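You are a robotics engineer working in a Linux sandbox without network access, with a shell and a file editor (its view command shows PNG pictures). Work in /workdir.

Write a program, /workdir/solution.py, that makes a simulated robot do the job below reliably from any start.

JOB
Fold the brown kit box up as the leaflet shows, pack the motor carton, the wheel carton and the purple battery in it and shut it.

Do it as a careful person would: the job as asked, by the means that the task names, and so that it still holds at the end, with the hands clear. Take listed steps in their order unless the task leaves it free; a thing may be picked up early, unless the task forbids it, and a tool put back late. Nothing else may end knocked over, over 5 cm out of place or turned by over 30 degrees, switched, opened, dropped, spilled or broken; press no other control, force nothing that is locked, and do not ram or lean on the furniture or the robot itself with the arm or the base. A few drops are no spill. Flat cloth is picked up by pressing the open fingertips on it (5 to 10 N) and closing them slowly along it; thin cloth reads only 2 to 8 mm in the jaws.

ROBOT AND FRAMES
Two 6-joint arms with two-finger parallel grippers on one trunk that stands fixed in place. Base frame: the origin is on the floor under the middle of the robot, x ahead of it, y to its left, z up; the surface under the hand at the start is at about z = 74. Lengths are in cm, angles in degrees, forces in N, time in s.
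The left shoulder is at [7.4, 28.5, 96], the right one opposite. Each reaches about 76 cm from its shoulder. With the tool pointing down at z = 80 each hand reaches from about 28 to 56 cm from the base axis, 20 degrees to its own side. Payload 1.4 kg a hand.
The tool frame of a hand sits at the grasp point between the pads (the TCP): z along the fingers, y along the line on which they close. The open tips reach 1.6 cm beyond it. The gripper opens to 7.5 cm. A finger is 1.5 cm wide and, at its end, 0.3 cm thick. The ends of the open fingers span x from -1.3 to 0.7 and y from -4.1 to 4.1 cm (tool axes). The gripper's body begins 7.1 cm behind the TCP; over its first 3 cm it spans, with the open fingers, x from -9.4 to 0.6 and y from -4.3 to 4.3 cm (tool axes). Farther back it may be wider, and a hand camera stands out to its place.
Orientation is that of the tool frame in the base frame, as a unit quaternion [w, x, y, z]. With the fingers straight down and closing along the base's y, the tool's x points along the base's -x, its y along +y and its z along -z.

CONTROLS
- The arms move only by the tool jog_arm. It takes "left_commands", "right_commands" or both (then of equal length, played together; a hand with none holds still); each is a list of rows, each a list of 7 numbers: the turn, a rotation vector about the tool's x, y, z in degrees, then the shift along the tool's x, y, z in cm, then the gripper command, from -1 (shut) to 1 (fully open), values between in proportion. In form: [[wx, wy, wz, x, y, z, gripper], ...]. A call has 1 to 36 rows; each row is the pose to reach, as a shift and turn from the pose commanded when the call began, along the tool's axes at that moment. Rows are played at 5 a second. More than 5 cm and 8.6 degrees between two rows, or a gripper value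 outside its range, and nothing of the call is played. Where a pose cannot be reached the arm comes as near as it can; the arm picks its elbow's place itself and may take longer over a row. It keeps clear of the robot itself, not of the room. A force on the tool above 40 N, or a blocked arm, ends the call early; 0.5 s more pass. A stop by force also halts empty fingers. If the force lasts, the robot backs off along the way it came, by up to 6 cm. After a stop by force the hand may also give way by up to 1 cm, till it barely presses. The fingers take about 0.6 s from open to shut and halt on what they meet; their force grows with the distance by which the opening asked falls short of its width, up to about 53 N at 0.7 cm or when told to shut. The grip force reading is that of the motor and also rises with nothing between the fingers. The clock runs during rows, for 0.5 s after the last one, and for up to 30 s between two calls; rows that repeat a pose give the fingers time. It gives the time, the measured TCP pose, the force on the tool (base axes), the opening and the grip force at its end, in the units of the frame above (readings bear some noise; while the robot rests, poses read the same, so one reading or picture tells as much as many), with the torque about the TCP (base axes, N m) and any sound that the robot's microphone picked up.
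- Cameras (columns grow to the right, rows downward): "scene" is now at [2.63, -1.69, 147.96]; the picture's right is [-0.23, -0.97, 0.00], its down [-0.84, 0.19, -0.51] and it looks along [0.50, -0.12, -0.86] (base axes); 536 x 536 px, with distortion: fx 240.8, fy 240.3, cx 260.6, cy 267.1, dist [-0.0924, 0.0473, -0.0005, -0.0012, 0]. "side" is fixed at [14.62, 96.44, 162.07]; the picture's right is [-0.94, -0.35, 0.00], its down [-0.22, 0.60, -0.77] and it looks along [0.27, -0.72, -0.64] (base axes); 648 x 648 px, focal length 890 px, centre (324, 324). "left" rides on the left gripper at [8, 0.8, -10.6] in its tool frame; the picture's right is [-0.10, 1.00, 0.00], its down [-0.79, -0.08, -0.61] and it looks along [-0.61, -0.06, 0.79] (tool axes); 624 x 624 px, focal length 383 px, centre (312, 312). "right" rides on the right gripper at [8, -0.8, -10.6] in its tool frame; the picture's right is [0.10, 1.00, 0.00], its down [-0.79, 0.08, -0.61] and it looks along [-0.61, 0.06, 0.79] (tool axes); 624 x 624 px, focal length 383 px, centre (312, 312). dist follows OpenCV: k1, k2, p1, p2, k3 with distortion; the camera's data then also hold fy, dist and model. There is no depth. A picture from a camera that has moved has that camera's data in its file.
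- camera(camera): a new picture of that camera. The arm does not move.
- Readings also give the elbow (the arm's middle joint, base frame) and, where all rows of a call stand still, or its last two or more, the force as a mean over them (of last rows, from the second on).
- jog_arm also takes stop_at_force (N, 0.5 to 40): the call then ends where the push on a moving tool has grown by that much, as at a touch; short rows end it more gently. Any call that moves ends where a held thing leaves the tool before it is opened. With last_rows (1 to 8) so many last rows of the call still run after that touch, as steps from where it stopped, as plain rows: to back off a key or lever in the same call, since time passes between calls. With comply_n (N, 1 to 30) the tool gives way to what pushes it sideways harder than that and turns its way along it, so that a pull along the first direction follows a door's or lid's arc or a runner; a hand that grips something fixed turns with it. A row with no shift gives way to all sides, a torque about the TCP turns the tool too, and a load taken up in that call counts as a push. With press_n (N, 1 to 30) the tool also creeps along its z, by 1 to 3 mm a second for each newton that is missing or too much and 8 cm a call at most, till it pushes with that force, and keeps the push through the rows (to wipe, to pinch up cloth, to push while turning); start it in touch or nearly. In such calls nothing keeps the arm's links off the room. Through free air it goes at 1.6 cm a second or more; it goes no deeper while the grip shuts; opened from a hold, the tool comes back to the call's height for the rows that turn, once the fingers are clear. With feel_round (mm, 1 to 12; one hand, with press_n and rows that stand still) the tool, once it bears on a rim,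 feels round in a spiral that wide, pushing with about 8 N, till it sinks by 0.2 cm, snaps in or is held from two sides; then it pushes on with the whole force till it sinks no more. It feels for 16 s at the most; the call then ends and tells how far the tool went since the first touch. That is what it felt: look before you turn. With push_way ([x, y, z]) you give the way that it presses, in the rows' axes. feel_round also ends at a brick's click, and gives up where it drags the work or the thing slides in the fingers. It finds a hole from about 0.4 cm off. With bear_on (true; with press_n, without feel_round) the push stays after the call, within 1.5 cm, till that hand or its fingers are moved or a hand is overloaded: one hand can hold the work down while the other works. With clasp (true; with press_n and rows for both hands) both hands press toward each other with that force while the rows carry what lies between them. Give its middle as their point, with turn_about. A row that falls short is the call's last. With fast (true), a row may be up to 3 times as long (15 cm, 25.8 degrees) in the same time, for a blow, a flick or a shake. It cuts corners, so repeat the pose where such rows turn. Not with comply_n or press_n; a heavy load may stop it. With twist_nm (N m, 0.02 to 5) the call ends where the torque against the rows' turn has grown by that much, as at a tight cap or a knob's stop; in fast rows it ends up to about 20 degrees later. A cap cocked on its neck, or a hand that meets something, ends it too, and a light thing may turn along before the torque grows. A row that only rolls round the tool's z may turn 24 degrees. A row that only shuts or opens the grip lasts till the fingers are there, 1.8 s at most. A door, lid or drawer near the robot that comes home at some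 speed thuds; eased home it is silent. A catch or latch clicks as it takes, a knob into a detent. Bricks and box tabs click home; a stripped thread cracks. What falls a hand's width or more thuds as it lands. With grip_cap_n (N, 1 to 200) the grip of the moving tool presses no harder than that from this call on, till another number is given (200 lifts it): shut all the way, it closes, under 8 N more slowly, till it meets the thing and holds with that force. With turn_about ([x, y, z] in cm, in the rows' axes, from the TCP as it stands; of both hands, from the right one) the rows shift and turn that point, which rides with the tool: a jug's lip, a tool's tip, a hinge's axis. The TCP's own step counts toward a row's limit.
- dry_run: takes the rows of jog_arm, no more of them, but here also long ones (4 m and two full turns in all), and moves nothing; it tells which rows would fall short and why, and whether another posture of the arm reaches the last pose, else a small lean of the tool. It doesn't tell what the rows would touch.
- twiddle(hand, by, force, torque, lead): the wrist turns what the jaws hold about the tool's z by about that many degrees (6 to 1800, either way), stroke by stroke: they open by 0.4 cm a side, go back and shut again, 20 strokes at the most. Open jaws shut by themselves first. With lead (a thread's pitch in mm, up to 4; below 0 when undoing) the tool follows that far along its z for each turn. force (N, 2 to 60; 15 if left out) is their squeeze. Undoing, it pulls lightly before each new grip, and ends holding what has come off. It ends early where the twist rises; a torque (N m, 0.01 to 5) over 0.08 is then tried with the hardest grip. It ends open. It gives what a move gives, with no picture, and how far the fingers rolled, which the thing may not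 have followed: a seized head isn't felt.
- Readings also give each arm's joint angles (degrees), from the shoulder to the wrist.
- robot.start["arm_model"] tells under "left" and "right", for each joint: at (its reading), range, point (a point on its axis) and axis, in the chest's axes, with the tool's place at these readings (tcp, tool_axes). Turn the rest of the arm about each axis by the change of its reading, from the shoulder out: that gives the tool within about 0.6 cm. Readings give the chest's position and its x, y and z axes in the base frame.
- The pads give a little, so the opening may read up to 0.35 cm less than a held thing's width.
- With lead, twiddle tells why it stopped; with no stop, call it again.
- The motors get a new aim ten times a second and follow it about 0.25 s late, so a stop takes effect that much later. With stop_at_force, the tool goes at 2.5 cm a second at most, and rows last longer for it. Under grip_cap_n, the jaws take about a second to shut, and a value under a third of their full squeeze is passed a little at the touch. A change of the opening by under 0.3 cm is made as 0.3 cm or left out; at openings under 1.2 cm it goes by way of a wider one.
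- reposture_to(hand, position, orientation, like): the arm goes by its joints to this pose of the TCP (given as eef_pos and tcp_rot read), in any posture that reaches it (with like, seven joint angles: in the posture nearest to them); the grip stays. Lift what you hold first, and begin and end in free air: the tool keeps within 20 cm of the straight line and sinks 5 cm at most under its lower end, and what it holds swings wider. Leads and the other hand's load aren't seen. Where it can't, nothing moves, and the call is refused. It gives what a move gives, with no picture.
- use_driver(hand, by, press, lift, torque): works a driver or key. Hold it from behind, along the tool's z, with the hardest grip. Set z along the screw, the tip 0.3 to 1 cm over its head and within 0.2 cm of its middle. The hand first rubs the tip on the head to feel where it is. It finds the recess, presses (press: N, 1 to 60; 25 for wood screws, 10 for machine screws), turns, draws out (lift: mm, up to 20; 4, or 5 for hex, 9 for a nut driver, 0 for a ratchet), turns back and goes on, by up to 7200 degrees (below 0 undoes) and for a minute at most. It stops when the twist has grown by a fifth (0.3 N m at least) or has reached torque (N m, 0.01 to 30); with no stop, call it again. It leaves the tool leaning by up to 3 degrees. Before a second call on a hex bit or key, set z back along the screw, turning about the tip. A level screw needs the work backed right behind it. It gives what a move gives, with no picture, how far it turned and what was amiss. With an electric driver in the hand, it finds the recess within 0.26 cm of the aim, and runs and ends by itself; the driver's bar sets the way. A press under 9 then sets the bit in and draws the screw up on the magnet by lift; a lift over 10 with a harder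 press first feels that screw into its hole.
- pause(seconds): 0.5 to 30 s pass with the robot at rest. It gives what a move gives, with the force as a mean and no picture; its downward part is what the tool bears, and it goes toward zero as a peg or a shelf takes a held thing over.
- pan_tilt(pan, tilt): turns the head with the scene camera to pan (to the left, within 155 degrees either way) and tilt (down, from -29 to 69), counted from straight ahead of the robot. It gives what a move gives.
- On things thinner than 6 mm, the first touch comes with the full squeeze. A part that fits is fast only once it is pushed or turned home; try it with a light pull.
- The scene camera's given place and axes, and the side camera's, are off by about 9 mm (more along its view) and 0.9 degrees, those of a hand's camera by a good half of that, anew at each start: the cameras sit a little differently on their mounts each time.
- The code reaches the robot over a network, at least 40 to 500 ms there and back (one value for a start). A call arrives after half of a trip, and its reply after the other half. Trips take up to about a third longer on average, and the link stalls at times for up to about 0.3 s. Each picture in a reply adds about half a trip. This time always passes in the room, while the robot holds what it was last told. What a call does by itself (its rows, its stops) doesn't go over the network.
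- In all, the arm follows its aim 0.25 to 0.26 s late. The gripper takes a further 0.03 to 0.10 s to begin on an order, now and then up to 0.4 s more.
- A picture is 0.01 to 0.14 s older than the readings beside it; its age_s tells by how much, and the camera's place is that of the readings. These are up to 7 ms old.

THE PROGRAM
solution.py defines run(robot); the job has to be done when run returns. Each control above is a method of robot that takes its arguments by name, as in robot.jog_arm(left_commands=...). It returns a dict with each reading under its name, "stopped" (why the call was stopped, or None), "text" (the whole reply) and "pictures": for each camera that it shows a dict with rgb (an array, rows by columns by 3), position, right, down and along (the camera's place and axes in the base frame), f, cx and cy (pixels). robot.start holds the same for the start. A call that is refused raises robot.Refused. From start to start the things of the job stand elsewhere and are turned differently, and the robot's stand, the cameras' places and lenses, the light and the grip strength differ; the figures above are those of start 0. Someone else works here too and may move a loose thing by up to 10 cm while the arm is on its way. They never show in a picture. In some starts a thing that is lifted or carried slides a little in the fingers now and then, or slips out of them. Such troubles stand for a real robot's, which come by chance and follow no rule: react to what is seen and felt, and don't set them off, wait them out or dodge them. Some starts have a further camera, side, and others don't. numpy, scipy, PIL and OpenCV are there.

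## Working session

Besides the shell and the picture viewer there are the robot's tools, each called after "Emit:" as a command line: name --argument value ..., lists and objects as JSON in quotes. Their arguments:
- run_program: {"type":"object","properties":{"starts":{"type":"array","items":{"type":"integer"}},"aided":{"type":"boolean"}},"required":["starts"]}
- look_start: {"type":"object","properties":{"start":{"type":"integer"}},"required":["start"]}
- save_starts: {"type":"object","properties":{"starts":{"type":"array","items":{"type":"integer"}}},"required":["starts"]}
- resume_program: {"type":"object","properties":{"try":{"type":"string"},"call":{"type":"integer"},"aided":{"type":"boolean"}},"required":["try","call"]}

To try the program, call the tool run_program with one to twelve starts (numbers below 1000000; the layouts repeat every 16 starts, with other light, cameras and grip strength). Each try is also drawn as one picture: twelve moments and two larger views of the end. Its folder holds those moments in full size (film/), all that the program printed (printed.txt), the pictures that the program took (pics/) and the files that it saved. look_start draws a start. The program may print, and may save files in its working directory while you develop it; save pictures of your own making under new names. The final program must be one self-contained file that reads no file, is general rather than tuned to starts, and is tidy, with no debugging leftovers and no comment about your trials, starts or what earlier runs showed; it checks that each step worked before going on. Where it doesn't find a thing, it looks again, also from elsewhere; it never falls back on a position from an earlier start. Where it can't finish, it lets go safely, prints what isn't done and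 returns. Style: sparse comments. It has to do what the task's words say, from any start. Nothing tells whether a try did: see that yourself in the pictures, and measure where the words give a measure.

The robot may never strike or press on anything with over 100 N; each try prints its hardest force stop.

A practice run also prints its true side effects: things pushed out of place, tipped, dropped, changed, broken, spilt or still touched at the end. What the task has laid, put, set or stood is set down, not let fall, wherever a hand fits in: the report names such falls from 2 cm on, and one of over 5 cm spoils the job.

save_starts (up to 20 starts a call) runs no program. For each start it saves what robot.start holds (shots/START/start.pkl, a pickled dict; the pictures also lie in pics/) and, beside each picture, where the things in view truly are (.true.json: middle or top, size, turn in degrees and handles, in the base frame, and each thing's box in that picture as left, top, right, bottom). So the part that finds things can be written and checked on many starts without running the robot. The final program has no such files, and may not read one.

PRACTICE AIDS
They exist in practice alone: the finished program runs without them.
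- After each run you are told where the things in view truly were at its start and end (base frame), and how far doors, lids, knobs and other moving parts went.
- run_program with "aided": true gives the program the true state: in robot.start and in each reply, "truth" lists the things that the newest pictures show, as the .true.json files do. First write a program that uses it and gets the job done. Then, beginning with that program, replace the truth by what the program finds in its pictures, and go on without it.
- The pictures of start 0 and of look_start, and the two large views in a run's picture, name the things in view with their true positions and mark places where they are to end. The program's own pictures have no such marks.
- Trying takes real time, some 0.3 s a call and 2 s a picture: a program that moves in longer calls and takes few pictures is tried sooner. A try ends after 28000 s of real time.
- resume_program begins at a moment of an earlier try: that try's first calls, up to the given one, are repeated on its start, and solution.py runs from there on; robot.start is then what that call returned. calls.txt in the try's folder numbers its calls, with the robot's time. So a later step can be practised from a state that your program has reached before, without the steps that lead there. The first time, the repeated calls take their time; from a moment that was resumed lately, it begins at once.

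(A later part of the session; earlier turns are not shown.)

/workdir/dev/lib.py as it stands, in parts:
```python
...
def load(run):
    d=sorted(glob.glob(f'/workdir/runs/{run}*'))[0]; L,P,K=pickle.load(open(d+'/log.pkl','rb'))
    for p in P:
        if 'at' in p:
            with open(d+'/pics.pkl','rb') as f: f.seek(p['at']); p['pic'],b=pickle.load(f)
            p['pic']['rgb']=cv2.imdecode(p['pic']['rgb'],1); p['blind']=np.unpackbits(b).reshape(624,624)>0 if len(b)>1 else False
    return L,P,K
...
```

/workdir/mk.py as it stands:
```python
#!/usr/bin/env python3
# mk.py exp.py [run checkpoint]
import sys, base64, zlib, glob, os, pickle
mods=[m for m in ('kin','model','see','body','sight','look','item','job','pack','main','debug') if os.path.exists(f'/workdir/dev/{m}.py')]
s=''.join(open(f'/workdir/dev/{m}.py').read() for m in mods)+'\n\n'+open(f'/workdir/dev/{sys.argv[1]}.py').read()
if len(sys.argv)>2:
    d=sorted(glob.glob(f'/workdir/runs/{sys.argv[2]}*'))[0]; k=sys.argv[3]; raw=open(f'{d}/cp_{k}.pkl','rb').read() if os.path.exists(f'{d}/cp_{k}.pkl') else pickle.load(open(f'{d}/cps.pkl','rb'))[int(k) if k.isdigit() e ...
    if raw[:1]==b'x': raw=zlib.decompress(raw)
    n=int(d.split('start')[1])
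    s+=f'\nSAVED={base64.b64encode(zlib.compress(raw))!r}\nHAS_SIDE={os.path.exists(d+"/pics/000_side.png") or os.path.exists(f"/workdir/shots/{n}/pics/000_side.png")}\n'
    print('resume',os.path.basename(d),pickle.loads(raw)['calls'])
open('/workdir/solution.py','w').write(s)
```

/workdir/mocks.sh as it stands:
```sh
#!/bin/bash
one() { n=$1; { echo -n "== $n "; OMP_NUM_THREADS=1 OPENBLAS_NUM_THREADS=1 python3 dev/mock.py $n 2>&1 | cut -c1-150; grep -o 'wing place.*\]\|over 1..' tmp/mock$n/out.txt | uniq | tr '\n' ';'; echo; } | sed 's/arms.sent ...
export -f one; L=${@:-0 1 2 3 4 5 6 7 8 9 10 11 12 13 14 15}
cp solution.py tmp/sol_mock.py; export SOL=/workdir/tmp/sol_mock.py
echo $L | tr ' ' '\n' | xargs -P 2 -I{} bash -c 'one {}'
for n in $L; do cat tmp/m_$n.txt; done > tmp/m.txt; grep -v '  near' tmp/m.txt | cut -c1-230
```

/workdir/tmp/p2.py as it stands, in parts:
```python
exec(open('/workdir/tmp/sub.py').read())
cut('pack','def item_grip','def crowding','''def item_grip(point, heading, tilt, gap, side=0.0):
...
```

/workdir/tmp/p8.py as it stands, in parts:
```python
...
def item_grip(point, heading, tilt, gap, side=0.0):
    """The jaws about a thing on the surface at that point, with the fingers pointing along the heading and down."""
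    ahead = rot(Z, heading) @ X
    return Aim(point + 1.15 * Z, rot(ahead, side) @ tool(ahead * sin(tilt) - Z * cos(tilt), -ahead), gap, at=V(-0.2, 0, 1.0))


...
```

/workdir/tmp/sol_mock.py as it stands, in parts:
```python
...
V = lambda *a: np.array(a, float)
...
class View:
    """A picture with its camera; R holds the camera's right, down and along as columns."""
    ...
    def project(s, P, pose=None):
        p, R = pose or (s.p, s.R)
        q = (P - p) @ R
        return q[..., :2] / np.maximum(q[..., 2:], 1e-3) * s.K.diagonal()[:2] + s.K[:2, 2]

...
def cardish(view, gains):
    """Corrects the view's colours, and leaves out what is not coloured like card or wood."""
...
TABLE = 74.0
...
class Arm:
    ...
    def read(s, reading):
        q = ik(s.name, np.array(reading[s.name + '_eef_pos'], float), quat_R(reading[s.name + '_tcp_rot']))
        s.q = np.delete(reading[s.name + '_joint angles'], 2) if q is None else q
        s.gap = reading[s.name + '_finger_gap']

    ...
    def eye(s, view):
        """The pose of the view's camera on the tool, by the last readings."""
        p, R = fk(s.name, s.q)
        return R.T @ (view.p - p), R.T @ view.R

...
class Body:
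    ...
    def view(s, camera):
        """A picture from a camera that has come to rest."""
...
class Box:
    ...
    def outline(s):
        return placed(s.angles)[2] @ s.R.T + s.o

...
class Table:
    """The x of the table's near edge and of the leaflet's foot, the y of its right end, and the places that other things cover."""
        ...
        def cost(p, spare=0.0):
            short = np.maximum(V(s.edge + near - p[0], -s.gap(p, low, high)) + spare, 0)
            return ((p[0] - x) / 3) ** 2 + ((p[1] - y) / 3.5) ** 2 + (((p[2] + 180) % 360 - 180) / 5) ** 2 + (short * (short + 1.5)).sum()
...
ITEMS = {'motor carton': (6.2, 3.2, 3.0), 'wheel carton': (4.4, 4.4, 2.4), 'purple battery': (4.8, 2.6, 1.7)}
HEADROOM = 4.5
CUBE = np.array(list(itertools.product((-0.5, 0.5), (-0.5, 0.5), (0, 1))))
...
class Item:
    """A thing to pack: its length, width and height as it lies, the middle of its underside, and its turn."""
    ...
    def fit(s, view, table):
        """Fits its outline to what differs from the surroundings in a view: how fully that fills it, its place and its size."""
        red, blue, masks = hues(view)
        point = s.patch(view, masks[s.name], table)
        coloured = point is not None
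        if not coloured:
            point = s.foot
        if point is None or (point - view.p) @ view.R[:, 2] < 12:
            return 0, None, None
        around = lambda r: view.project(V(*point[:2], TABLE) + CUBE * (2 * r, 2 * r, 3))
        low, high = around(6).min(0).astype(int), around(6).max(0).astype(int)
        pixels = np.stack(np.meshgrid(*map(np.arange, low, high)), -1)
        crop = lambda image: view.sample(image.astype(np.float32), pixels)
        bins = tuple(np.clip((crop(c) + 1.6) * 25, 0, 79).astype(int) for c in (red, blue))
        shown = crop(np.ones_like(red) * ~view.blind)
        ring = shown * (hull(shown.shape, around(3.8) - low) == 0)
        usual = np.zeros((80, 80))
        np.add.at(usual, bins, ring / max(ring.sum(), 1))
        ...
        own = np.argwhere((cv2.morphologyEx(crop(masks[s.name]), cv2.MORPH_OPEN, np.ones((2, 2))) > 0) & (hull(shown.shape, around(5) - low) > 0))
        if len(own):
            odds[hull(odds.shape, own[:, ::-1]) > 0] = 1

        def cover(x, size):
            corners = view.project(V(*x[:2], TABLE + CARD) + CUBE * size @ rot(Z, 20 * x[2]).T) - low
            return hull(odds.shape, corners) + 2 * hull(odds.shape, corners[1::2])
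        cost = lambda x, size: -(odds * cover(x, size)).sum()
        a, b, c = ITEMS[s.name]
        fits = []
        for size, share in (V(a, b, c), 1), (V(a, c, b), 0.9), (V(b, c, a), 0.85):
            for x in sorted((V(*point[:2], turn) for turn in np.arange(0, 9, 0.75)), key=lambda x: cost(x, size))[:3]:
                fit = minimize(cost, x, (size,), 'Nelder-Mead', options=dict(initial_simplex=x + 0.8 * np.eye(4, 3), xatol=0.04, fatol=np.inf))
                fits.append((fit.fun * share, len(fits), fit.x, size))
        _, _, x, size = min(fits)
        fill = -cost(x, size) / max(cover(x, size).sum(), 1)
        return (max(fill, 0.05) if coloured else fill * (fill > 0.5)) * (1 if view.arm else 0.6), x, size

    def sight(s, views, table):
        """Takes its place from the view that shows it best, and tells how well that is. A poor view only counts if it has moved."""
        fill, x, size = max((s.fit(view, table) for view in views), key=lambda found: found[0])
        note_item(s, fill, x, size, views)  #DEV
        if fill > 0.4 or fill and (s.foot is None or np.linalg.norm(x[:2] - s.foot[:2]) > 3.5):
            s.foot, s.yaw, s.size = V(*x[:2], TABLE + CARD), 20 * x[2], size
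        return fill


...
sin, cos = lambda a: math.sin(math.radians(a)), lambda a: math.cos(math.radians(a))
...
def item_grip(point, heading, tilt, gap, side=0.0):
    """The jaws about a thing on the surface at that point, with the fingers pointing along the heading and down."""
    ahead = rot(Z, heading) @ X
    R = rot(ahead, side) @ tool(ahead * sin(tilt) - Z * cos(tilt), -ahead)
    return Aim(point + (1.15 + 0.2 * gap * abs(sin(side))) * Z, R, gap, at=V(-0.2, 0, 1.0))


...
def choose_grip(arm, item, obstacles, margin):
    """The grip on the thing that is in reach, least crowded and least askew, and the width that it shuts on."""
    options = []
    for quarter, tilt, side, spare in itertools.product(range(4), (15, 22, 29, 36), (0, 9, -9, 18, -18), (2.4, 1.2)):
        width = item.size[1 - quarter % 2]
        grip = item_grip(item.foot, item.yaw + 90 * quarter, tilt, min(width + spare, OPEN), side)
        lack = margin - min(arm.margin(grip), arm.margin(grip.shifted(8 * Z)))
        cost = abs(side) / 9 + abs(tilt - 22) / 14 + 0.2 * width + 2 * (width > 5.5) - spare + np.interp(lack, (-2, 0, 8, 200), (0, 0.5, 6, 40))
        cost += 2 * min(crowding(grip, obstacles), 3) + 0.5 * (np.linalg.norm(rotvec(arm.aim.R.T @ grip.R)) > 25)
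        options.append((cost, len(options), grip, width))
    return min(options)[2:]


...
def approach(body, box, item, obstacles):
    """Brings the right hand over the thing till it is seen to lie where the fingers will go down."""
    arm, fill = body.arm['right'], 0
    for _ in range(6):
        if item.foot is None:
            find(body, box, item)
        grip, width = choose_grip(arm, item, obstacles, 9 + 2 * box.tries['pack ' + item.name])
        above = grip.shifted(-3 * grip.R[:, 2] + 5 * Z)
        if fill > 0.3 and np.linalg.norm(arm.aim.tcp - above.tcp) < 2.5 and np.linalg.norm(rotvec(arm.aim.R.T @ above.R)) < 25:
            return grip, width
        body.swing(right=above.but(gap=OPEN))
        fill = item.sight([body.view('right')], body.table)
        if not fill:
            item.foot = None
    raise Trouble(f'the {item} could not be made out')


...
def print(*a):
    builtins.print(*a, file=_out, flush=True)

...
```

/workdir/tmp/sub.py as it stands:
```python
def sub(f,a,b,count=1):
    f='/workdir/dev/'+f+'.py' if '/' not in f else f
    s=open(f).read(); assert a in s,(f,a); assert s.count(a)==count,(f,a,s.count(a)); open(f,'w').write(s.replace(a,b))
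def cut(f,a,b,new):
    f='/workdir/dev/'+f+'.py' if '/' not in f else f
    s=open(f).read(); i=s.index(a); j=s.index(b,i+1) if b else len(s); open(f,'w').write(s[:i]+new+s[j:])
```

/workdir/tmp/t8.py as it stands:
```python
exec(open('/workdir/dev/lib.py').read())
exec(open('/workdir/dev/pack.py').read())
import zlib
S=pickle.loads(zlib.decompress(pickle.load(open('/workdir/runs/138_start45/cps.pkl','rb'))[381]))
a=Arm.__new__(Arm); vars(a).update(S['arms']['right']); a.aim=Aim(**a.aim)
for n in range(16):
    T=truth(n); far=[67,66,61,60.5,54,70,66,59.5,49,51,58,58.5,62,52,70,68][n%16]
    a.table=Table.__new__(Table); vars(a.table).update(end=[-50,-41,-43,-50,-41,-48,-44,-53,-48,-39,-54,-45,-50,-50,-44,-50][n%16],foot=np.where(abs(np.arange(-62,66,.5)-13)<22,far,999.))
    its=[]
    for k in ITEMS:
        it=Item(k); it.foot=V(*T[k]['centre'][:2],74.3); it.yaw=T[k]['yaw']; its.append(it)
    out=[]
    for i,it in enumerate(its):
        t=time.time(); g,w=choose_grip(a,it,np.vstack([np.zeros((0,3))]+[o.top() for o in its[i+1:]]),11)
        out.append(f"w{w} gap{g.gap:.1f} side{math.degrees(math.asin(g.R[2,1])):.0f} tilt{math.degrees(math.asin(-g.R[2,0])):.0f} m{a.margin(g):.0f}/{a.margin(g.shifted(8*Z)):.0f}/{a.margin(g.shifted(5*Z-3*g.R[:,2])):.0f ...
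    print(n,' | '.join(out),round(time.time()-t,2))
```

```bash
cd /workdir && cat > tmp/p3.py <<'EOF'
exec(open('/workdir/tmp/sub.py').read())
sub('pack',"point + (1.15 + 0.2 * gap * abs(sin(side))) * Z","point + 1.15 * Z")
sub('pack',"cost = abs(side) / 9 + abs(tilt","cost = abs(side) * width ** 2 / 90 + abs(tilt")
sub('pack',"9 + 2 * box.tries","8 + 2 * box.tries")
sub('item',"around = lambda r: view.project(V(*point[:2], TABLE) + CUBE * (2 * r, 2 * r, 3))","around = lambda r: view.project(V(*point[:2], TABLE) + CUBE * (2 * r, 2 * r, 4))")
cut('item',"        a, b, c = ITEMS[s.name]\n","    def sight","""        outline = lambda x, size: (odds * (cover(x, size) > 0)).sum()
        fill = lambda x, size: -cost(x, size) / max(cover(x, size).sum(), 1)

        def best(*size):
            starts = sorted((V(*point[:2], turn) for turn in np.arange(0, 9, 0.75)), key=lambda x: cost(x, size))[:3]
            fits = [minimize(cost, x, (size,), 'Nelder-Mead', options=dict(initial_simplex=x + 0.8 * np.eye(4, 3), xatol=0.04, fatol=np.inf)) for x in starts]
            return min(fits, key=lambda fit: fit.fun).x, V(*size)
        a, b, c = ITEMS[s.name]
        flat, on_side, on_end = best(a, b, c), best(a, c, b), best(b, c, a)
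        found = flat if cost(*flat) <= 0.9 * cost(*on_side) else on_side
        if view.arm and fill(*on_end) > 0.85 and outline(*on_end) > 1.1 * outline(*found):
            found = on_end
        share = fill(*found)
        return (max(share, 0.05) if coloured else share * (share > 0.5)) * (1 if view.arm else 0.6), *found

""")
sub('item',"            return 0, None, None","            return 0, None, s.size * 0")
sub('item',"key=lambda found: found[0])","key=lambda found: (found[2][2] > HEADROOM, found[0]))")
EOF
python3 tmp/p3.py; cat > tmp/t9.py <<'EOF'
exec(open('/workdir/dev/lib.py').read())
tb=Table.__new__(Table); tb.edge=22; tb.end=-50
for run in sys.argv[1:]:
  L,P,K=load(run)
  for k in K:
    if k['kind']=='box' and not k['step'].startswith(('pack','fold flap','shut')): continue
    for name in ([k['kind']] if k['kind']!='box' else ITEMS):
      t=k['truth'].get(name)
      if not t: continue
      views=[]
      for i in k['pics']:
        v=View(P[i]['pic']); v.p,v.R=P[i]['pose']; v=cardish(v,P[i].get('gains',np.ones(3))); v.blind=np.array(P[i]['blind']); v.free*=~v.blind; v.arm=P[i]['cam']!='scene'; views.append(v)
      it=Item(name); fill=it.sight(views,tb)
      if not fill: print(run[4:],k['call'],k['kind'][:3],name[:5],'none'); continue
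      H=t['foot_top_z'][1]-t['foot_top_z'][0]; e=np.linalg.norm(it.foot[:2]-t['centre'][:2]-k['gauge'][:2])
      print(run[4:],k['call'],k['kind'][:3],name[:5],'H%.1f'%H,'got %.1f'%it.size[2],'fill %.2f'%fill,'err %.1f'%e,'BAD' if abs(H-it.size[2])>0.5 else '')
EOF
(OMP_NUM_THREADS=1 python3 tmp/t9.py 142_start45 138_start36 138_start39 138_start40 > tmp/t9a.txt 2>&1 & OMP_NUM_THREADS=1 python3 tmp/t9.py 138_start45 138_start41 138_start46 138_start47 > tmp/t9b.txt 2>&1; wait); cat tmp/t9a.txt tmp/t9b.txt | grep "H6\|BAD\|rror"; echo; cat tmp/t9a.txt tmp/t9b.txt | grep -v "H6\|box" | sort -k11 -n -r | head -8;  cat tmp/t9a.txt tmp/t9b.txt | wc -l; python3 tmp/t8.py | sed -n '2p;6p;14p'
```

```text
start45 394 box motor H6.2 got 6.2 fill 0.86 err 0.6 
start45 396 mot motor H6.2 got 6.2 fill 0.95 err 0.4 
start45 398 mot motor H6.2 got 6.2 fill 0.96 err 0.3 
start45 411 box motor H6.2 got 6.2 fill 0.96 err 0.4 
start45 428 box motor H6.2 got 6.2 fill 0.96 err 0.4 
start45 444 box motor H6.2 got 6.2 fill 0.95 err 0.3 
start45 466 box motor H6.2 got 3.0 fill 0.97 err 1.4 BAD
start45 488 box motor H6.2 got 3.0 fill 0.98 err 1.5 BAD
start45 510 box motor H6.2 got 3.0 fill 0.98 err 1.4 BAD
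start45 532 box motor H6.2 got 3.0 fill 0.97 err 1.3 BAD
start45 554 box motor H6.2 got 3.0 fill 0.97 err 1.3 BAD
start45 398 box motor H6.2 got 6.2 fill 0.88 err 0.6 
start45 400 mot motor H6.2 got 6.2 fill 0.91 err 0.5 
start45 402 mot motor H6.2 got 6.2 fill 0.96 err 0.4 
start45 417 box motor H6.2 got 6.2 fill 0.96 err 0.3 
start45 432 box motor H6.2 got 6.2 fill 0.96 err 0.3 
start45 448 box motor H6.2 got 6.2 fill 0.96 err 0.4 
start45 470 box motor H6.2 got 3.0 fill 0.97 err 1.3 BAD
start45 492 box motor H6.2 got 3.0 fill 0.97 err 1.2 BAD
start45 514 box motor H6.2 got 3.0 fill 0.98 err 1.3 BAD
start45 536 box motor H6.2 got 3.0 fill 0.97 err 1.3 BAD
start45 571 box motor H6.2 got 3.0 fill 0.97 err 1.2 BAD

start46 450 pur purpl H1.7 got 1.7 fill 0.83 err 0.9 
start36 390 mot motor H3.0 got 3.0 fill 0.94 err 0.9 
start46 435 whe wheel H2.4 got 2.4 fill 0.95 err 0.8 
start46 420 mot motor H3.0 got 3.0 fill 0.93 err 0.8 
start36 420 pur purpl H1.7 got 1.7 fill 0.70 err 0.8 
start36 405 whe wheel H2.4 got 2.4 fill 0.95 err 0.8 
start40 520 pur purpl H1.7 got 1.7 fill 0.67 err 0.7 
start40 490 mot motor H3.0 got 3.0 fill 0.97 err 0.7 
186
1 w3.2 gap5.6 side18 tilt21 m32/26/31 | w4.4 gap6.8 side0 tilt22 m30/18/18 | w2.6 gap5.0 side0 tilt22 m27/27/25 0.11
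5 w3.2 gap5.6 side-0 tilt22 m40/31/31 | w4.4 gap6.8 side-0 tilt22 m21/12/19 | w4.8 gap7.2 side9 tilt35 m20/13/25 0.04
13 w6.2 gap7.5 side0 tilt29 m10/14/10 | w4.4 gap6.8 side-0 tilt22 m12/14/12 | w4.8 gap7.2 side0 tilt22 m28/29/27 0.09
```

```bash
cd /workdir && ./mk.py e54 && ./mocks.sh 13 && ./mk.py e54 138_start45 398
```

```text
== 13 mock ok 840
over 150;over 154;wing place left [38.  6.  0. 10. 97.  0.];wing place right [ 38.   6.  18.   0. 108.   0.];
resume 138_start45 398
```

Emit:
resume_program --try "138_start45" --call 398 --aided true

```text
start 45: the program ran to its end; ended at 1204 s after 79 calls; force stops 0; side effects: none; picture: runs/144_start45/film.png
truly, at the start (base frame, cm): brown kit box middle [31.2, 11.1, 74.1], turned 12.0 degrees; motor carton middle [24.3, -20.2, 75.9], turned 25.0 degrees; brown kit box inside top [31.2, 11.3, 74.3], turned 12.0 degrees; wheel carton middle [27.2, -27.1, 75.6], turned 25.0 degrees; purple battery middle [30.2, -34.0, 75.2], turned 20.0 degrees; brown kit box front wall middle [33.5, 0.3, 74.1], turned to -0.0 degrees (shut 90.0, open 0.0); brown kit box left front ear middle [22.3, -2.2, 74.1], turned to -0.0 degrees (shut 90.0, open 0.0); brown kit box left side middle [19.9, 8.8, 74.1], turned to 0.0 degrees (shut 90.0, open 0.0); brown kit box wall top middle [34.1, -2.4, 74.1], turned to -0.0 degrees (shut 90.0, open 0.0); blue parts tray middle [27.2, -27.1, 74.6], turned 23.0 degrees; brown kit box inner wall middle [34.6, -5.0, 74.1], turned to 0.0 degrees (shut 90.0, open 0.0); brown kit box right front ear middle [44.9, 2.5, 74.1], turned to -0.0 degrees (shut 90.0, open 0.0); brown kit box back wall middle [29.0, 22.0, 74.1], turned to -0.0 degrees (shut 90.0,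 open 0.0); brown kit box left back ear middle [17.7, 19.5, 74.1], turned to 0.0 degrees (shut 90.0, open 0.0); brown kit box right side middle [42.6, 13.5, 74.1], turned to 0.0 degrees (shut 90.0, open 0.0); brown kit box right back ear middle [40.3, 24.3, 74.1], turned to 0.0 degrees (shut 90.0, open 0.0)
truly, at the end (base frame, cm): brown kit box middle [39.8, 8.8, 74.1], turned -3.0 degrees; motor carton middle [38.3, 7.7, 75.8], turned -5.0 degrees; brown kit box inside top [39.8, 9.0, 74.3], turned -3.0 degrees; wheel carton middle [36.1, 12.6, 75.5], turned 178.0 degrees; purple battery middle [42.0, 11.3, 75.1], turned 178.0 degrees; brown kit box wall top middle [39.4, 0.5, 79.0], turned to 82.6 degrees (shut 90.0, open 0.0); brown kit box left front ear middle [33.1, 0.8, 76.6], turned to 89.6 degrees (shut 90.0, open 0.0); brown kit box front wall middle [39.4, 0.2, 76.6], turned to 89.4 degrees (shut 90.0, open 0.0); brown kit box lid flap middle [39.4, 1.3, 76.9], turned to 86.7 degrees (shut 90.0, open 0.0); brown kit box inner wall middle [39.4, 0.9, 76.7], turned to 96.5 degrees (shut 90.0, open 0.0); brown kit box left back ear middle [33.7, 17.5, 76.6], turned to 89.8 degrees (shut 90.0, open 0.0); brown kit box back wall middle [40.2, 17.6, 76.6], turned to 87.4 degrees (shut 90.0, open 0.0); brown kit box lid middle [39.8, 9.6, 78.9], turned to 92.9 degrees (shut 90.0, open 0.0); brown kit box left lid wing middle [31.2, 9.6, 77.0], turned to 95.0 degrees (shut 90.0, open 0.0); brown kit box left side middle [30.6, 9.3, 76.6], turned to 89.6 degrees (shut 90.0, open 0.0); brown kit box right back ear middle [46.6, 16.9, 76.6], turned to 89.9 degrees (shut 90.0, open 0.0)
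truly, parts that move: brown kit box front wall turns from 90 (shut) to 0 (open) degrees: -0 at the start, -0 to 89.5 on the way, 89.4 at the end; brown kit box left front ear turns from 90 (shut) to 0 (open) degrees: -0 at the start, -0 to 89.6 on the way, 89.6 at the end; brown kit box left side turns from 90 (shut) to 0 (open) degrees: 0 at the start, 0 to 89.6 on the way, 89.6 at the end; brown kit box wall top turns from 90 (shut) to 0 (open) degrees: -0 at the start, -0 to 82.6 on the way, 82.6 at the end; brown kit box inner wall turns from 90 (shut) to 0 (open) degrees: 0 at the start, 0 to 96.5 on the way, 96.5 at the end; brown kit box right front ear turns from 90 (shut) to 0 (open) degrees: -0 at the start, -0 to 89.6 on the way, 89.6 at the end; brown kit box back wall turns from 90 (shut) to 0 (open) degrees: -0 at the start, -0 to 90.6 on the way, 87.4 at the end; brown kit box left back ear turns from 90 (shut) to 0 (open) degrees: 0 at the start, 0 to 90.3 on the way, 89.8 at the end
```

```bash
cd /workdir && d=$(ls runs | sort -n | tail -1); echo $d; head -40 runs/$d/out.txt | cut -c1-200; tail -3 runs/$d/out.txt | cut -c1-200
```

```text
144_start45
## 398 pack motor carton
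     sight motor carton 0.93 [ 23.9 -19.4] 111 [3.2 3.  6.2] err [ 0.2 -0.5] -12 z [74.4, 80.6] t 90
     sight motor carton 0.86 [ 23.  -17.9] 119  err [-0.7  1. ] -3 z [74.4, 80.6] t 90
[404 1029s] gripped 3.2: box -0.1 -0.1 0.1 y1 t0 | BW 32 LID 6 FLAP 73 LBE 90 LLW 95 RLW 95 | r -16.3,-27.6,1.4 e -0.1,0.0,-0.0 F 0,-0,0 g 3.0/26
[407 1039s] set: box -0.1 -0.1 0.1 y1 t0 | BW 32 FLAP 73 LBE 90 LLW 95 RBE 91 | r 3.2,0.5,1.5 e -0.6,-0.3,0.0 F 1,1,-4 g 3.0/32
[415 1048s] look q 1.61 at [39.4  9.5 -0.4] moved [-0.  -0.1  0.1] BW 32 LID 6 FLAP 79(TRUE 73) LBE 88 LLW 95 RBE 87 RLW 94
     sight motor carton 0.96 [42.6  8.3] 176 [3.2 3.  6.2] err [0.1 0.2] 8 z [74.3, 80.5] t 90
## 415 pack motor carton
     sight motor carton 0.97 [42.8  8.5] 89 [3.2 3.  6.2] err [0.3 0.3] 11 z [74.3, 80.5] t 90
[425 1068s] look q 1.61 at [39.4  9.5 -0.5] moved [-0.  -0.  -0.1] BW 32 LID 6 FLAP 78 LBE 88 LLW 95 RBE 88 RLW 95
     sight motor carton 0.97 [37.6  8.3] -5  err [-0.2 -0.2] -2 z [74.3, 77.3] t 0
## 425 pack wheel carton
     sight wheel carton 0.95 [ 27.1 -27.3] 27  err [ 0.1 -0.4] 0 z [74.4, 76.8] t 0
     sight wheel carton 0.96 [ 27.  -26.9] 28  err [ 0. -0.] 1 z [74.4, 76.8] t 0
[431 1091s] gripped 4.4: box -0.1 -0.0 0.1 y1 t0 | BW 32 LID 6 FLAP 73 LBE 90 LLW 95 RBE 91 RLW 95 | r -12.3,-36.6,1.3 e -0.3,-0.1,-0.2 F -0,-0,3 g 4.3/26
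[434 1104s] set: box -0.1 -0.0 0.1 y1 t0 | BW 32 FLAP 73 LBE 90 LLW 95 RBE 91 | r -3.8,3.5,2.0 e -0.4,-0.2,0.5 F 1,1,-5 g 4.3/26
[442 1113s] look q 1.68 at [39.4  9.6 -0.5] moved [0.  0.1 0. ] BW 33 LID 5 FLAP 78 LBE 87 LLW 95 RBE 87 RLW 94
     sight motor carton 0.98 [37.6  8.4] -3  err [-0.2 -0. ] 0 z [74.3, 77.3] t 0
     sight wheel carton 0.97 [35.7 13.1] 1  err [0.2 0. ] 1 z [74.3, 76.7] t 0
## 442 pack purple battery
     sight purple battery 0.82 [ 30.  -33.9] 23  err [ 0.  -0.2] 1 z [74.4, 76.1] t 0
[446 1132s] gripped 4.8: box -0.1 -0.1 0.1 y1 t0 | BW 32 LID 6 FLAP 73 LBE 90 LLW 95 RBE 91 RLW 95 | r -9.4,-43.5,1.1 e -0.4,0.0,-0.3 F -1,1,5 g 4.8/27
[450 1146s] set: box -0.1 -0.1 0.1 y1 t0 | BW 32 FLAP 73 LBE 90 LLW 95 RBE 91 | r 2.0,2.5,1.6 e -0.6,-0.2,0.1 F 1,1,-4 g 4.8/27
[458 1155s] look q 1.63 at [39.3  9.5 -0.5] moved [-0.1 -0.1 -0. ] BW 33 LID 4 FLAP 78 LBE 87 LLW 95 RBE 88 RLW 95
     sight motor carton 0.99 [37.6  8.3] 179  err [-0.2 -0. ] 2 z [74.3, 77.3] t 0
     sight wheel carton 0.97 [35.7 13.2] 0  err [0.2 0.1] 0 z [74.3, 76.7] t 0
     sight purple battery 0.76 [41.4 12.6] 178  err [0.  0.6] -2 z [74.3, 76.0] t 0
## 458 shut lid
[463 1181s] up: box -0.0 -0.0 0.1 y1 t0 | BW 90 LID 33 FLAP 73 LBE 90 LLW 95 RLW 95 | l -1.1,5.1,11.0 e -1.1,-0.9,0.0 F 1,-1,-1 g 0.0/42 | r 1.2,-8.7,4.4 e 0.2,0.2,0.2 F -0,1,0 g 2.1/0
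[464 1183s] down: box -0.0 -0.1 0.1 y1 t0 | BW 90 LID 60 FLAP 73 LBE 90 LLW 95 RLW 95 | l -1.0,2.7,8.8 e -1.0,-0.6,-0.1 F 2,-3,-5 g 0.0/42 | r 1.3,-8.9,4.2 e 0.3,0.0,0.0 F -0,1,1 g 2.1/0
[465 1185s] lean 35 4: box 0.3 -0.4 0.1 y-0 t0 | BW 90 LID 61 FLAP 78 LBE 90 LLW 95 RLW 95 | l -0.6,2.3,8.7 e -0.6,-0.6,0.5 F 3,-5,-9 g 0.0/42 | r 1.5,-9.2,3.8 e 0.5,-0.3,-0.4 F -1,1,2 g 2.1/0
[466 1187s] lean 27 7: box 0.3 -0.5 0.1 y-0 t0 | BW 91 LID 69 FLAP 93 LBE 90 LLW 95 RLW 95 | l -0.5,1.8,7.9 e -0.5,-0.8,0.4 F 2,-4,-10 g 0.0/42 | r 0.9,-9.7,3.5 e -0.1,-0.8,-0.7 F -0,2,1 g 1.8/0
[467 1188s] lean 19 10: box 0.3 -0.5 0.1 y-0 t0 | BW 87 LID 87 FLAP 99 LBE 89 LLW 95 RBE 89 | l -0.5,1.8,6.2 e -0.5,-0.6,-0.7 F -2,0,-4 g 0.0/42 | r 0.7,-9.6,3.5 e -0.3,-0.7,-0.7 F -0,1,1 g 1.8/0
[468 1191s] drawn: box 0.3 -0.5 0.1 y-0 t0 | BW 87 LID 89 FLAP 90 LBE 89 LLW 95 RBE 89 | l -0.7,1.9,6.0 e -0.7,-0.4,-0.6 F -1,1,-2 g 0.0/41 | r 0.4,-10.2,7.1 e 0.4,-0.3,-0.2 F -1,0,1 g 1.8/0
[469 1192s] pressed: box 0.1 -0.3 0.1 y-0 t0 | BW 88 LID 94 FLAP 86 LBE 90 LLW 95 RBE 90 | l -0.8,2.0,5.4 e -0.8,-0.1,-0.1 F 3,-2,-18 g 0.0/41 | r 0.3,-10.3,7.1 e 0.3,-0.3,-0.2 F -1,-0,1 g 1.8/0
[477 1204s] look q 1.88 at [39.7  9.  -1.3] moved [ 0.4 -0.5 -0.8] BW 88 LID 92 FLAP 120(TRUE 87) LBE 87 LLW 83(TRUE 95) RBE 85 RLW 82(TRUE 95)
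peak MB 263 cpu 37
[469 1192s] pressed: box 0.1 -0.3 0.1 y-0 t0 | BW 88 LID 94 FLAP 86 LBE 90 LLW 95 RBE 90 | l -0.8,2.0,5.4 e -0.8,-0.1,-0.1 F 3,-2,-18 g 0.0/41 | r 0.3,-10.3,7.1 e 0.3,-0.3,-0.2 F -1,-0,1 g 1.8/0
[477 1204s] look q 1.88 at [39.7  9.  -1.3] moved [ 0.4 -0.5 -0.8] BW 88 LID 92 FLAP 120(TRUE 87) LBE 87 LLW 83(TRUE 95) RBE 85 RLW 82(TRUE 95)
peak MB 263 cpu 37
```

```bash
cd /workdir && sed -n 1,330p dev/job.py
```

```text
OTHER = {'left': 'right', 'right': 'left'}
WORKER = {'left': 'right', 'right': 'left'}  # the hand that folds each side wall
P = {}  #DEV
SLIP = 1.15  # the fingertips travel that much farther than the card they drag
LOCKED = {'front wall': 89.5, 'wall top': 84.2, 'inner wall': 95.5, 'left side': 91, 'right side': 91, 'left front ear': 89.6, 'right front ear': 89.6}
sin, cos = lambda a: math.sin(math.radians(a)), lambda a: math.cos(math.radians(a))


class Crease:
    """A crease in the box's frame at a place along it, with the way out along the flat panel and the way it folds."""
    def __init__(s, box, name, along, length):
        parent, hinge, _ = PANELS[name]
        R, t = frames(box.angles)[parent]
        n = V(*hinge[2:], 0)
        s.o = R @ (V(hinge[0], hinge[1], CARD / 2) + abs(np.cross(n, Z)) * along) + t
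        s.n, s.up, s.length, s.name = R @ n, R @ Z, length, name
        s.t = np.cross(s.n, s.up)

    def way(s, angle):
        return s.n * cos(angle) + s.up * sin(angle)

    def at(s, angle, radius=None):
        """A point on the outer face of the panel, folded that far."""
        return s.o + s.way(angle) * (radius or s.length) - s.way(angle + 90) * CARD / 2


def leaning(hand, degrees, out=0):
    """The fingers lean away from the other hand and close across the box."""
    return tool(V(math.tan(math.radians(out)), -SIDE[hand] * math.tan(math.radians(degrees)), -1), SIDE[hand] * Y)


def drag(body, box, goal):
    """Slides the blank under a fingertip of each hand, a limited way towards the goal."""
    table = body.table
    middle = lambda place: V(*Box(*place).at(0, 7.4, 0)[:2], place[2])
    here, way = middle(box.place), middle(goal) - middle(box.place)
    way[2] = (way[2] + 180) % 360 - 180
    way[2] = np.clip(way[2], -36, 36)
    span = np.abs(np.array([(12, 20), (8, 26.5)]) @ [abs(cos(here[2] + way[2])), abs(sin(here[2] + way[2]))]).max()
    if span > 21:
        way[0] = np.clip(table.things[abs(table.things[:, 1] - here[1]) < 14, 0].min(initial=80) - 30, table.edge + 8, 42) - here[0]
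    way[:2] *= min(1, 12 / max(np.linalg.norm(way[:2]), 1))
    stages = [Box(*(m[:2] - rot(Z, m[2])[:2, 1] * 7.4), m[2]) for m in (here + way * t for t in np.linspace(0, SLIP, 5))]
    spots = [(u, v) for u in (-4, 0, 4) for v in (-6, 0, 6, 12, 18, 24)]
    spots += [(u, v) for u in (-11.5, 11.5) for v in (-4, 4) if abs(box.place[2]) > 45]
    choices = {}
    for h in HANDS:
        arm, R = body.arm[h], tool(V(0.15, -0.3 * SIDE[h], -1), -X)
        tracks = [[Aim(b.at(*spot, CARD), R) for b in stages] for spot in spots]
        choices[h] = [(t, min(20, *map(arm.margin, t[::4]))) for t in tracks
                      if all(a.p[0] > table.edge + 2 and arm.free(arm.reachable(a, 7)) for a in t[::2])]
    merit = lambda left, right: min(24, *(a.p[1] - b.p[1] for a, b in zip(left[0], right[0]))) + 0.2 * max(min(left[1], right[1]), -30)
    pair = max(itertools.product(*choices.values()), key=lambda p: merit(*p), default=None)
    if pair is None:
        raise Trouble('the blank is out of reach')
    paths = {}
    for h, (track, _) in zip(HANDS, pair):
        a, b = track[0], track[-1]
        pull = 7 * (0.5 * (b.p - a.p) / max(np.linalg.norm(b.p - a.p), 1) - Z)
        paths[h] = [a.shifted(7 * Z), a, a.but(F=-7 * Z), *(t.but(F=pull) for t in track), b.but(F=pull), b.but(F=-7 * Z), b, b.shifted(4 * Z)]
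    body.swing(**{h: p[0] for h, p in paths.items()})
    body.go(**{h: p[1:-2] for h, p in paths.items()}, step=1)
    box.move(*(box.place + (stages[-1].place - box.place) / SLIP))
    state(body, box, 'dragged', *HANDS)  #DEV
    body.go(**{h: p[-2:] for h, p in paths.items()}, step=1)


def holder(box, hand, u, v, lean=40, turn=0, gap=4.0):
    """The aim that sets a hand on the card and presses it down lightly."""
    return box.aim((u, v, CARD), rot(Z, turn) @ leaning(hand, lean), gap, -9 * Z, V(0.6, 0, 1.6))


def push(body, hand, aims, hold, press=18, **options):
    """One hand goes through the aims while the other holds the card down against it; both end with a light load."""
    held = [hold.but(F=-press * Z - a.F * (0.6, 0.6, 0)) for a in aims[:-1]]
    body.go(**{hand: aims, OTHER[hand]: held + [hold]}, **options)


def land(body, hand, aims, hold):
    """Brings one hand down through the aims and sets the other on the card."""
    body.swing(**{hand: aims[0].eased(5 * Z), OTHER[hand]: hold.eased(5 * Z)})
    body.go(**{hand: aims, OTHER[hand]: [hold.eased(), hold]}, step=1.2)


def leave(body, rise=6):
    body.go(**{h: [a.aim.eased(), a.aim.eased(rise * Z)] for h, a in body.arm.items()}, step=1.5)


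def start_far_side(body, box, along=2.9):
    """Starts the far wall's crease by pushing on the edge of its back ear: bent up, the ear is a lever."""
    c, gap = Crease(box, 'right side', 8.33, 4.55), 5.0
    R = rot(c.t, -8) @ leaning('left', 32)
    pad = V(0.6, np.sign(R[:, 1] @ c.n) * gap / 2, 1.6)

    def aim(wall, ear, inward, across, below=0.0):
        edge = c.at(wall) + along * (Y * cos(ear) + c.way(wall + 90) * sin(ear))
        return box.aim(edge - below * Z, R, gap, c.way(wall + 90) * across - c.way(wall) * inward, pad)
    hold = holder(box, 'right', -6.5, 7.3 + along, 37, np.interp(box.place[0], (32, 38), (-17, -40)))
    out = box.R @ c.n
    beside = aim(0, 0, 0, -2).shifted(0.6 * out)
    engage = [aim(0, 0, 4, -4)] + [aim(0, 0, 8, -5)] * 3 + [aim(0, 0, 8, -1)]
    land(body, 'left', [beside.eased(Z), beside], hold)
    state(body, box, 'landed', 'left')  #DEV
    if box.angles['right back ear'] < 12:
        push(body, 'left', engage + [aim(3, 7, 7, 1), aim(8, 24, 6, 2), aim(10, 50, 5, 2), aim(10, 50, 0, 0).shifted(Z)], hold, step=0.7)
        state(body, box, 'ear', 'left')  #DEV
        body.go(left=[aim(10, 50, 0, 0).shifted(2 * out + Z), beside.eased(Z + 0.3 * out), beside], step=1.2)
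        state(body, box, 'again', 'left')  #DEV
    sweep = [aim(wall, ear, 9.5, 2.2, 0.5) for wall, ear in ((6, 20), (12, 32), (20, 42), (30, 45), (45, 45), (45, 45))]
    push(body, 'left', engage + sweep + [aim(35, 45, 0, 0).shifted(out)], hold, step=0.6)
    state(body, box, 'start', 'left')  #DEV
    body.go(left=aim(25, 45, 0, 0).shifted(2.5 * out), right=[hold.eased(), hold.eased(V(0, -3, 3))])
    leave(body)
    box.angles.update({'right side': 16, 'right back ear': 18})


def raise_side(body, box, side):
    """Sweeps a started side wall up with a pad against its edge, far enough to be gripped."""
    hand, name = WORKER[side], side + ' side'
    s = SIDE[hand]
    c = Crease(box, name, 2.5 * s, 4.8)
    first = box.angles[name]
    depth = min(c.at(first)[2], 1.3)

    def aim(a):
        gap = np.interp(a, (20, 45, 70), (6, 3.2, 2.4))
        R = rot(c.t, -4 if s > 0 else -12) @ leaning(hand, 32, np.interp(a, (20, 60), (8, 16)) if s > 0 else 0)
        slope = min(np.interp(a - first, (0, 12), (-25 if first < 16 else -5, 14)), 90 - a)
        force = c.way(180 - slope) * np.interp(a, (25, 50, 90, 110), (8, 6.5, 6.5, 7.5))
        return box.aim(c.at(a) - Z * np.interp(a, (40, 90), (depth, 1.3)), R, gap, force, V(0.6, np.sign(R[:, 1] @ c.n) * gap / 2, 1.6))
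    hold = holder(box, OTHER[hand], -5 * s, -2.2 * s, 38, -25 if s > 0 else -5)
    beside = aim(first).eased(0.7 * box.R @ c.n)
    land(body, hand, [beside.shifted(Z), beside], hold)
    angles = np.r_[first, first, np.arange(first, 45, 4), np.arange(50, 111, 10), 110, 110]
    push(body, hand, [aim(a) for a in angles] + [aim(95).eased()], hold, step=0.9)
    state(body, box, 'sweep', hand)  #DEV
    body.go(**{hand: [aim(a).eased() for a in (80, 65, 50)]})
    leave(body)
    box.angles[name] = 50


def wall_grip(box, side, angle, v=7.9, lean=22, tilt=0.0, hand='left'):
    """A hand shut on a side wall, with the floor tilted up about the near crease."""
    wall, near = Crease(box, side + ' side', v, 4.8), Crease(box, 'left side', v, 4.8)
    foot = near.o + rot(wall.t, tilt) @ (wall.o - near.o)
    return box.aim(foot + wall.way(angle) * 2.3, rot(wall.t, angle - 90) @ leaning(hand, lean), 0, -2 * Z, V(0.6, 0, 1.6))


def take_wall(body, box, side, angle, hand='left', **where):
    """The jaws come down astride a leaning wall and draw it upright; only under a force limit do they follow it that far."""
    grip, now = wall_grip(box, side, angle, hand=hand, **where), box.angles[side + ' side']
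    out, low = 4.8 * cos(now), max(4.8 * sin(now) - 2.5, 0.6)
    around = grip.eased(box.R @ V(-SIDE[side] * (out / 2 - 2.3 * cos(angle) - 0.1), 0, low - 2.3)).but(gap=abs(out) + 3.5)
    body.swing(**{OTHER[hand]: overlook(box, OTHER[hand]).shifted(0, -9 * SIDE[hand], 0)})
    body.swing(**{hand: around.shifted(7 * Z)})
    body.go(**{hand: around}, step=1)
    body.go(**{hand: around.but(gap=abs(out) + 1)}, rows=2)
    body.go(**{hand: grip}, hold=3, grip_cap_n=50)
    body.go(**{hand: grip}, grip_cap_n=200)
    state(body, box, 'pinched', hand)  #DEV
    if not pinching(body, hand):
        raise Trouble(f'the {side} side was missed')
    return grip


def set_crease(body, seconds=30):
    """A crease that is held shut for a while springs back less."""
    body.call('pause', seconds=seconds)


def bend_side(body, box, side):
    """Bends a side wall far over with the wrist, so that it springs back to upright. The box is turned as the wrist needs it."""
    hand, top = WORKER[side], 152 + 2 * SIDE[side]
    arm, where = body.arm[hand], dict(hand=hand, v=2.5 * SIDE[hand], lean=10 if hand == 'left' else 41)

    def roll(change):
        b = box.moved(*(box.place + change))
        grips = (wall_grip(b, side, a, **where).but(F=-4 * Z) for a in np.arange(top - 64, top + 1, 4))
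        fits = not change.any() or body.table.gap(b.place, (-14, -19), (10, 34)) > 0 and b.place[0] > body.table.edge + 7
        return list(itertools.takewhile(lambda grip: arm.free(grip, 3), grips)) if fits else []
    changes = [V(x, 0, yaw) for x, yaw in itertools.product((0, -2, 2, 4), (0, -4, -8, -12, -16, 5))]
    over = max(map(roll, sorted(changes, key=lambda c: abs(c) @ (1, 0, 0.4))), key=len)
    upright = take_wall(body, box, side, 88, **where)
    body.go(**{hand: [upright, *over]}, hold=2)
    state(body, box, f'over {top - 68 + 4 * len(over):.0f}', hand)  #DEV
    set_crease(body)
    state(body, box, 'held', hand)  #DEV
    body.go(**{hand: [*over[::-1], upright]})
    let_go(body, hand, 3.5)
    box.angles.update({side + ' side': 88, side + ' front ear': -15, side + ' back ear': -15 if side == 'left' else -4})


def tow(body, box, goal):
    """Moves the box by its far wall."""
    where = dict(v=2.5, lean=15)
    take_wall(body, box, 'right', 88, **where)
    beyond = goal + np.clip(goal - box.place, -0.4, 0.4)
    body.go(left=[wall_grip(b, 'right', 88, **where) for b in box.way_to(beyond)], hold=2)
    box.move(*goal)
    let_go(body, 'left')


def let_go(body, hand, gap=3.0):
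    aim = body.arm[hand].aim.eased()
    body.go(**{hand: [aim, aim.but(gap=gap), aim.but(gap=gap), aim.but(gap=gap).shifted(-6 * aim.R[:, 2])]}, rows=2)


def pinching(body, hand):
    return 0.1 < body.arm[hand].gap < 0.5


def start_near_side(body, box, tilt=70):
    """Holds the near wall on the table and swings the rest of the blank up about its crease."""
    hold = box.aim((-10.9, -3, CARD), leaning('right', 20, np.interp(box.place[0], (34.5, 37), (5, 12))), 0, -15 * Z, V(0.6, 0, 1.6))
    take_wall(body, box, 'right', 90)
    body.swing(right=hold.eased(5 * Z))
    body.go(right=[hold.eased(), hold.but(F=-9 * Z)], step=1.2)
    swing = [wall_grip(box, 'right', 90 + t / 3, tilt=t).eased() for t in np.linspace(0, tilt, 8)]
    body.go(left=swing, right=hold, hold=4)
    state(body, box, 'tilted', *HANDS)  #DEV
    body.go(left=swing[:2:-1], right=hold)
    body.go(right=[hold.eased(), hold.eased(V(-2, -3, 5))], step=1.2)
    body.go(left=swing[2::-1])
    state(body, box, 'down', *HANDS)  #DEV
    let_go(body, 'left')
    box.angles['left side'] = 28


def swing_ear(body, box, name, top=168):
    """Swings an ear in over the floor with a shut hand, well past square so that it stays there."""
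    hand = 'right' if 'front' in name else 'left'
    first = box.angles[name]
    c = Crease(box, name, 0, 4.2)
    c.o = c.o + c.t * (2.0 - c.o[2]) / c.t[2]
    R = leaning(hand, 31)

    def aim(a, push=1.5, clear=0.0, radius=4.2):
        towards = c.way(a + 90)
        reach = max((R @ V(x, y, 0)) @ towards for x in (0.6, -1.6) for y in (0.6, -0.6))
        return box.aim(c.at(a, radius) - towards * (reach + clear), R, 0, towards * push, V(0, 0, 1.6))
    beside = aim(first, 0, 2.0)
    body.swing(**{hand: beside.shifted(7 * Z)})
    body.go(**{hand: beside}, step=1.2)
    body.go(**{hand: [aim(first, 0, clear) for clear in (1.7, 1.3, 0.7)] + [aim(a) for a in np.r_[np.arange(first, top, 12), top, top, top]]}, step=1.2)
    state(body, box, 'ear', hand)  #DEV
    back = [aim(a, push, radius=radius) for a, push, radius in ((150, 1, 3.6), (125, 0.6, 3.2), (100, 0, 3.1), (75, 0, 3.1))]
    body.go(**{hand: back + [back[-1].shifted(7 * Z)]}, step=1.5)
    box.angles[name] = 90


def flatten(body, box, name):
    """Presses the front or back wall down on the table, since the ears pass only just above it."""
    hand, c = 'right' if 'front' in name else 'left', Crease(box, name, 0, 4.2)
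    down = [box.aim(c.at(a) + CARD * Z, tool(V(0.3, -0.2 * SIDE[hand], -1), -X)) for a in np.linspace(box.angles[name], 0, 3)]
    body.swing(**{hand: down[0].shifted(8 * Z)})
    body.go(**{hand: down + [down[-1].but(F=-11 * Z)] * 6 + [down[-1], down[-1].shifted(8 * Z)]}, step=1.2)
    box.angles[name] = 0


def fold_front_ear(body, box, side):
    if box.angles['front wall'] > 8 or box.tries['fold front ear ' + side] > 1:
        flatten(body, box, 'front wall')
    take_wall(body, box, side, 82, v=5.5, lean=32)
    swing_ear(body, box.folded({side + ' side': 82}), side + ' front ear')
    body.go(left=wall_grip(box, side, 94, v=5.5, lean=32), hold=2)
    let_go(body, 'left')
    box.angles.update({side + ' side': 88, side + ' front ear': 90})


def start_front(body, box, tilt=38):
    """Holds the front wall on the table and swings the rest of the box up about its crease."""
    hold = box.aim((2, -12.0, CARD), leaning('right', 36, 6), 0, -13 * Z, V(0.6, 0, 1.6))
    grip = take_wall(body, box, 'right', 90, v=5.5, lean=36)
    body.swing(right=hold.eased(8 * Z))
    body.go(right=[hold.eased(), hold.but(F=-9 * Z)], step=1.2)
    swing = [grip.eased().about(box.at(0, -8.65, 0), box.R @ X, t) for t in np.linspace(0, tilt, 6)]
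    body.go(left=swing, right=hold, hold=3)
    state(body, box, 'tilted', *HANDS)  #DEV
    body.go(left=swing[:2:-1], right=hold)
    body.go(right=[hold.eased(), hold.eased(V(0, -5, 8))], step=1.2)
    body.go(left=swing[2::-1] + [grip])
    state(body, box, 'down', *HANDS)  #DEV
    let_go(body, 'left')
    box.angles['front wall'] = 18


def on_flap(box, wall, top, inner, radius, force=0.0, slope=None, room=None, lean=20):
    """The right hand's inner fingertip on the inner wall; with room, the outer one stands that far from the front wall."""
    c = Crease(box.folded({'front wall': wall, 'wall top': top}), 'inner wall', 0, 4.45)
    front, total = Crease(box, 'front wall', 0, 4.8), wall + top + inner
    R = rot(X, lean) @ tool(V(0.04, 0, -1), -X)
    across = R[:, 1] * np.sign(R[1, 1])
    facing = inner + max(80 - total, 0)
    tip = c.at(inner) - (4.45 - radius) * c.way(facing)
    normal = front.way(wall + 90)
    gap = 0.0 if room is None else np.clip(((tip - front.at(wall)) @ normal + room) / (across @ normal), 0, OPEN)
    along = c.way(facing + 90) if slope is None else Y * cos(slope) + Z * sin(slope)
    return box.aim(tip, R, gap, along * force, V(-0.2, np.sign(R[1, 1]) * (gap / 2 + 0.3 * (total < 160)), 1.6))


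def roll_front(body, box):
    """Pushes the front wall upright, rolls the inner wall over the ears, and squeezes the two till the tabs click."""
    wall, top, inner = (box.angles[n] for n in ('front wall', 'wall top', 'inner wall'))
    hold = holder(box, 'left', 0, 3, 38, 0)
    beside = on_flap(box, wall, top, inner, 2.7).shifted(-2 * box.R @ Y)
    land(body, 'right', [beside.eased(2 * Z), beside], hold)
    up = [on_flap(box, a, top + 3, inner + 3, 2.3, 3, room=np.interp(a, (35, 85), (0, 5)) if a > 35 else None) for a in np.arange(wall, 86, 10)]
    over = [on_flap(box, 91, a, 8, 2.2, 4.5, -a * 1.05, 4.6 - a / 25) for a in (10, 25, 40, 55) if a > top]
    down = [on_flap(box, 91, *row) for row in (
        (70, 9, 2.3, 5.5, -72, 1.8), (85, 10, 2.4, 6.5, -80, 0.9), (92, 22, 2.6, 7, -80, 0.3), (94, 32, 2.8, 7, -75, 0.1, 15),
        (96, 42, 3.3, 6, -70, 0, 8), (96, 52, 4.2, 5, -70, 0, 3))]
    push(body, 'right', up + over + down + down[-1:] * 2, hold, step=0.6)
    sink_fingers(body, box, (2.8, 4), (3.3, 12), (3.8, 16))
    seat_tabs(body, box, 0.5)
    leave(body)


def astride(box, height, gap=0.0):
    return box.aim((0, -8.3, height), tool(V(0.04, 0, -1), -X), gap, V(0, 0, 0), V(-0.2, 0, 1.6))


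def sink_fingers(body, box, *stages):
    """Works the inner fingertip down past the inner wall's edge, with wider jaws and a harder push at each stage."""
    for gap, force in stages:
        body.go(right=astride(box, 0.5, gap).shifted((gap / 2 - 0.5) * box.R @ Y).but(F=-force * Z), rows=3, hold=2)
        state(body, box, 'low', 'right')  #DEV
        if box.local(body.arm['right'].place())[2] < 1.15:
            break
```

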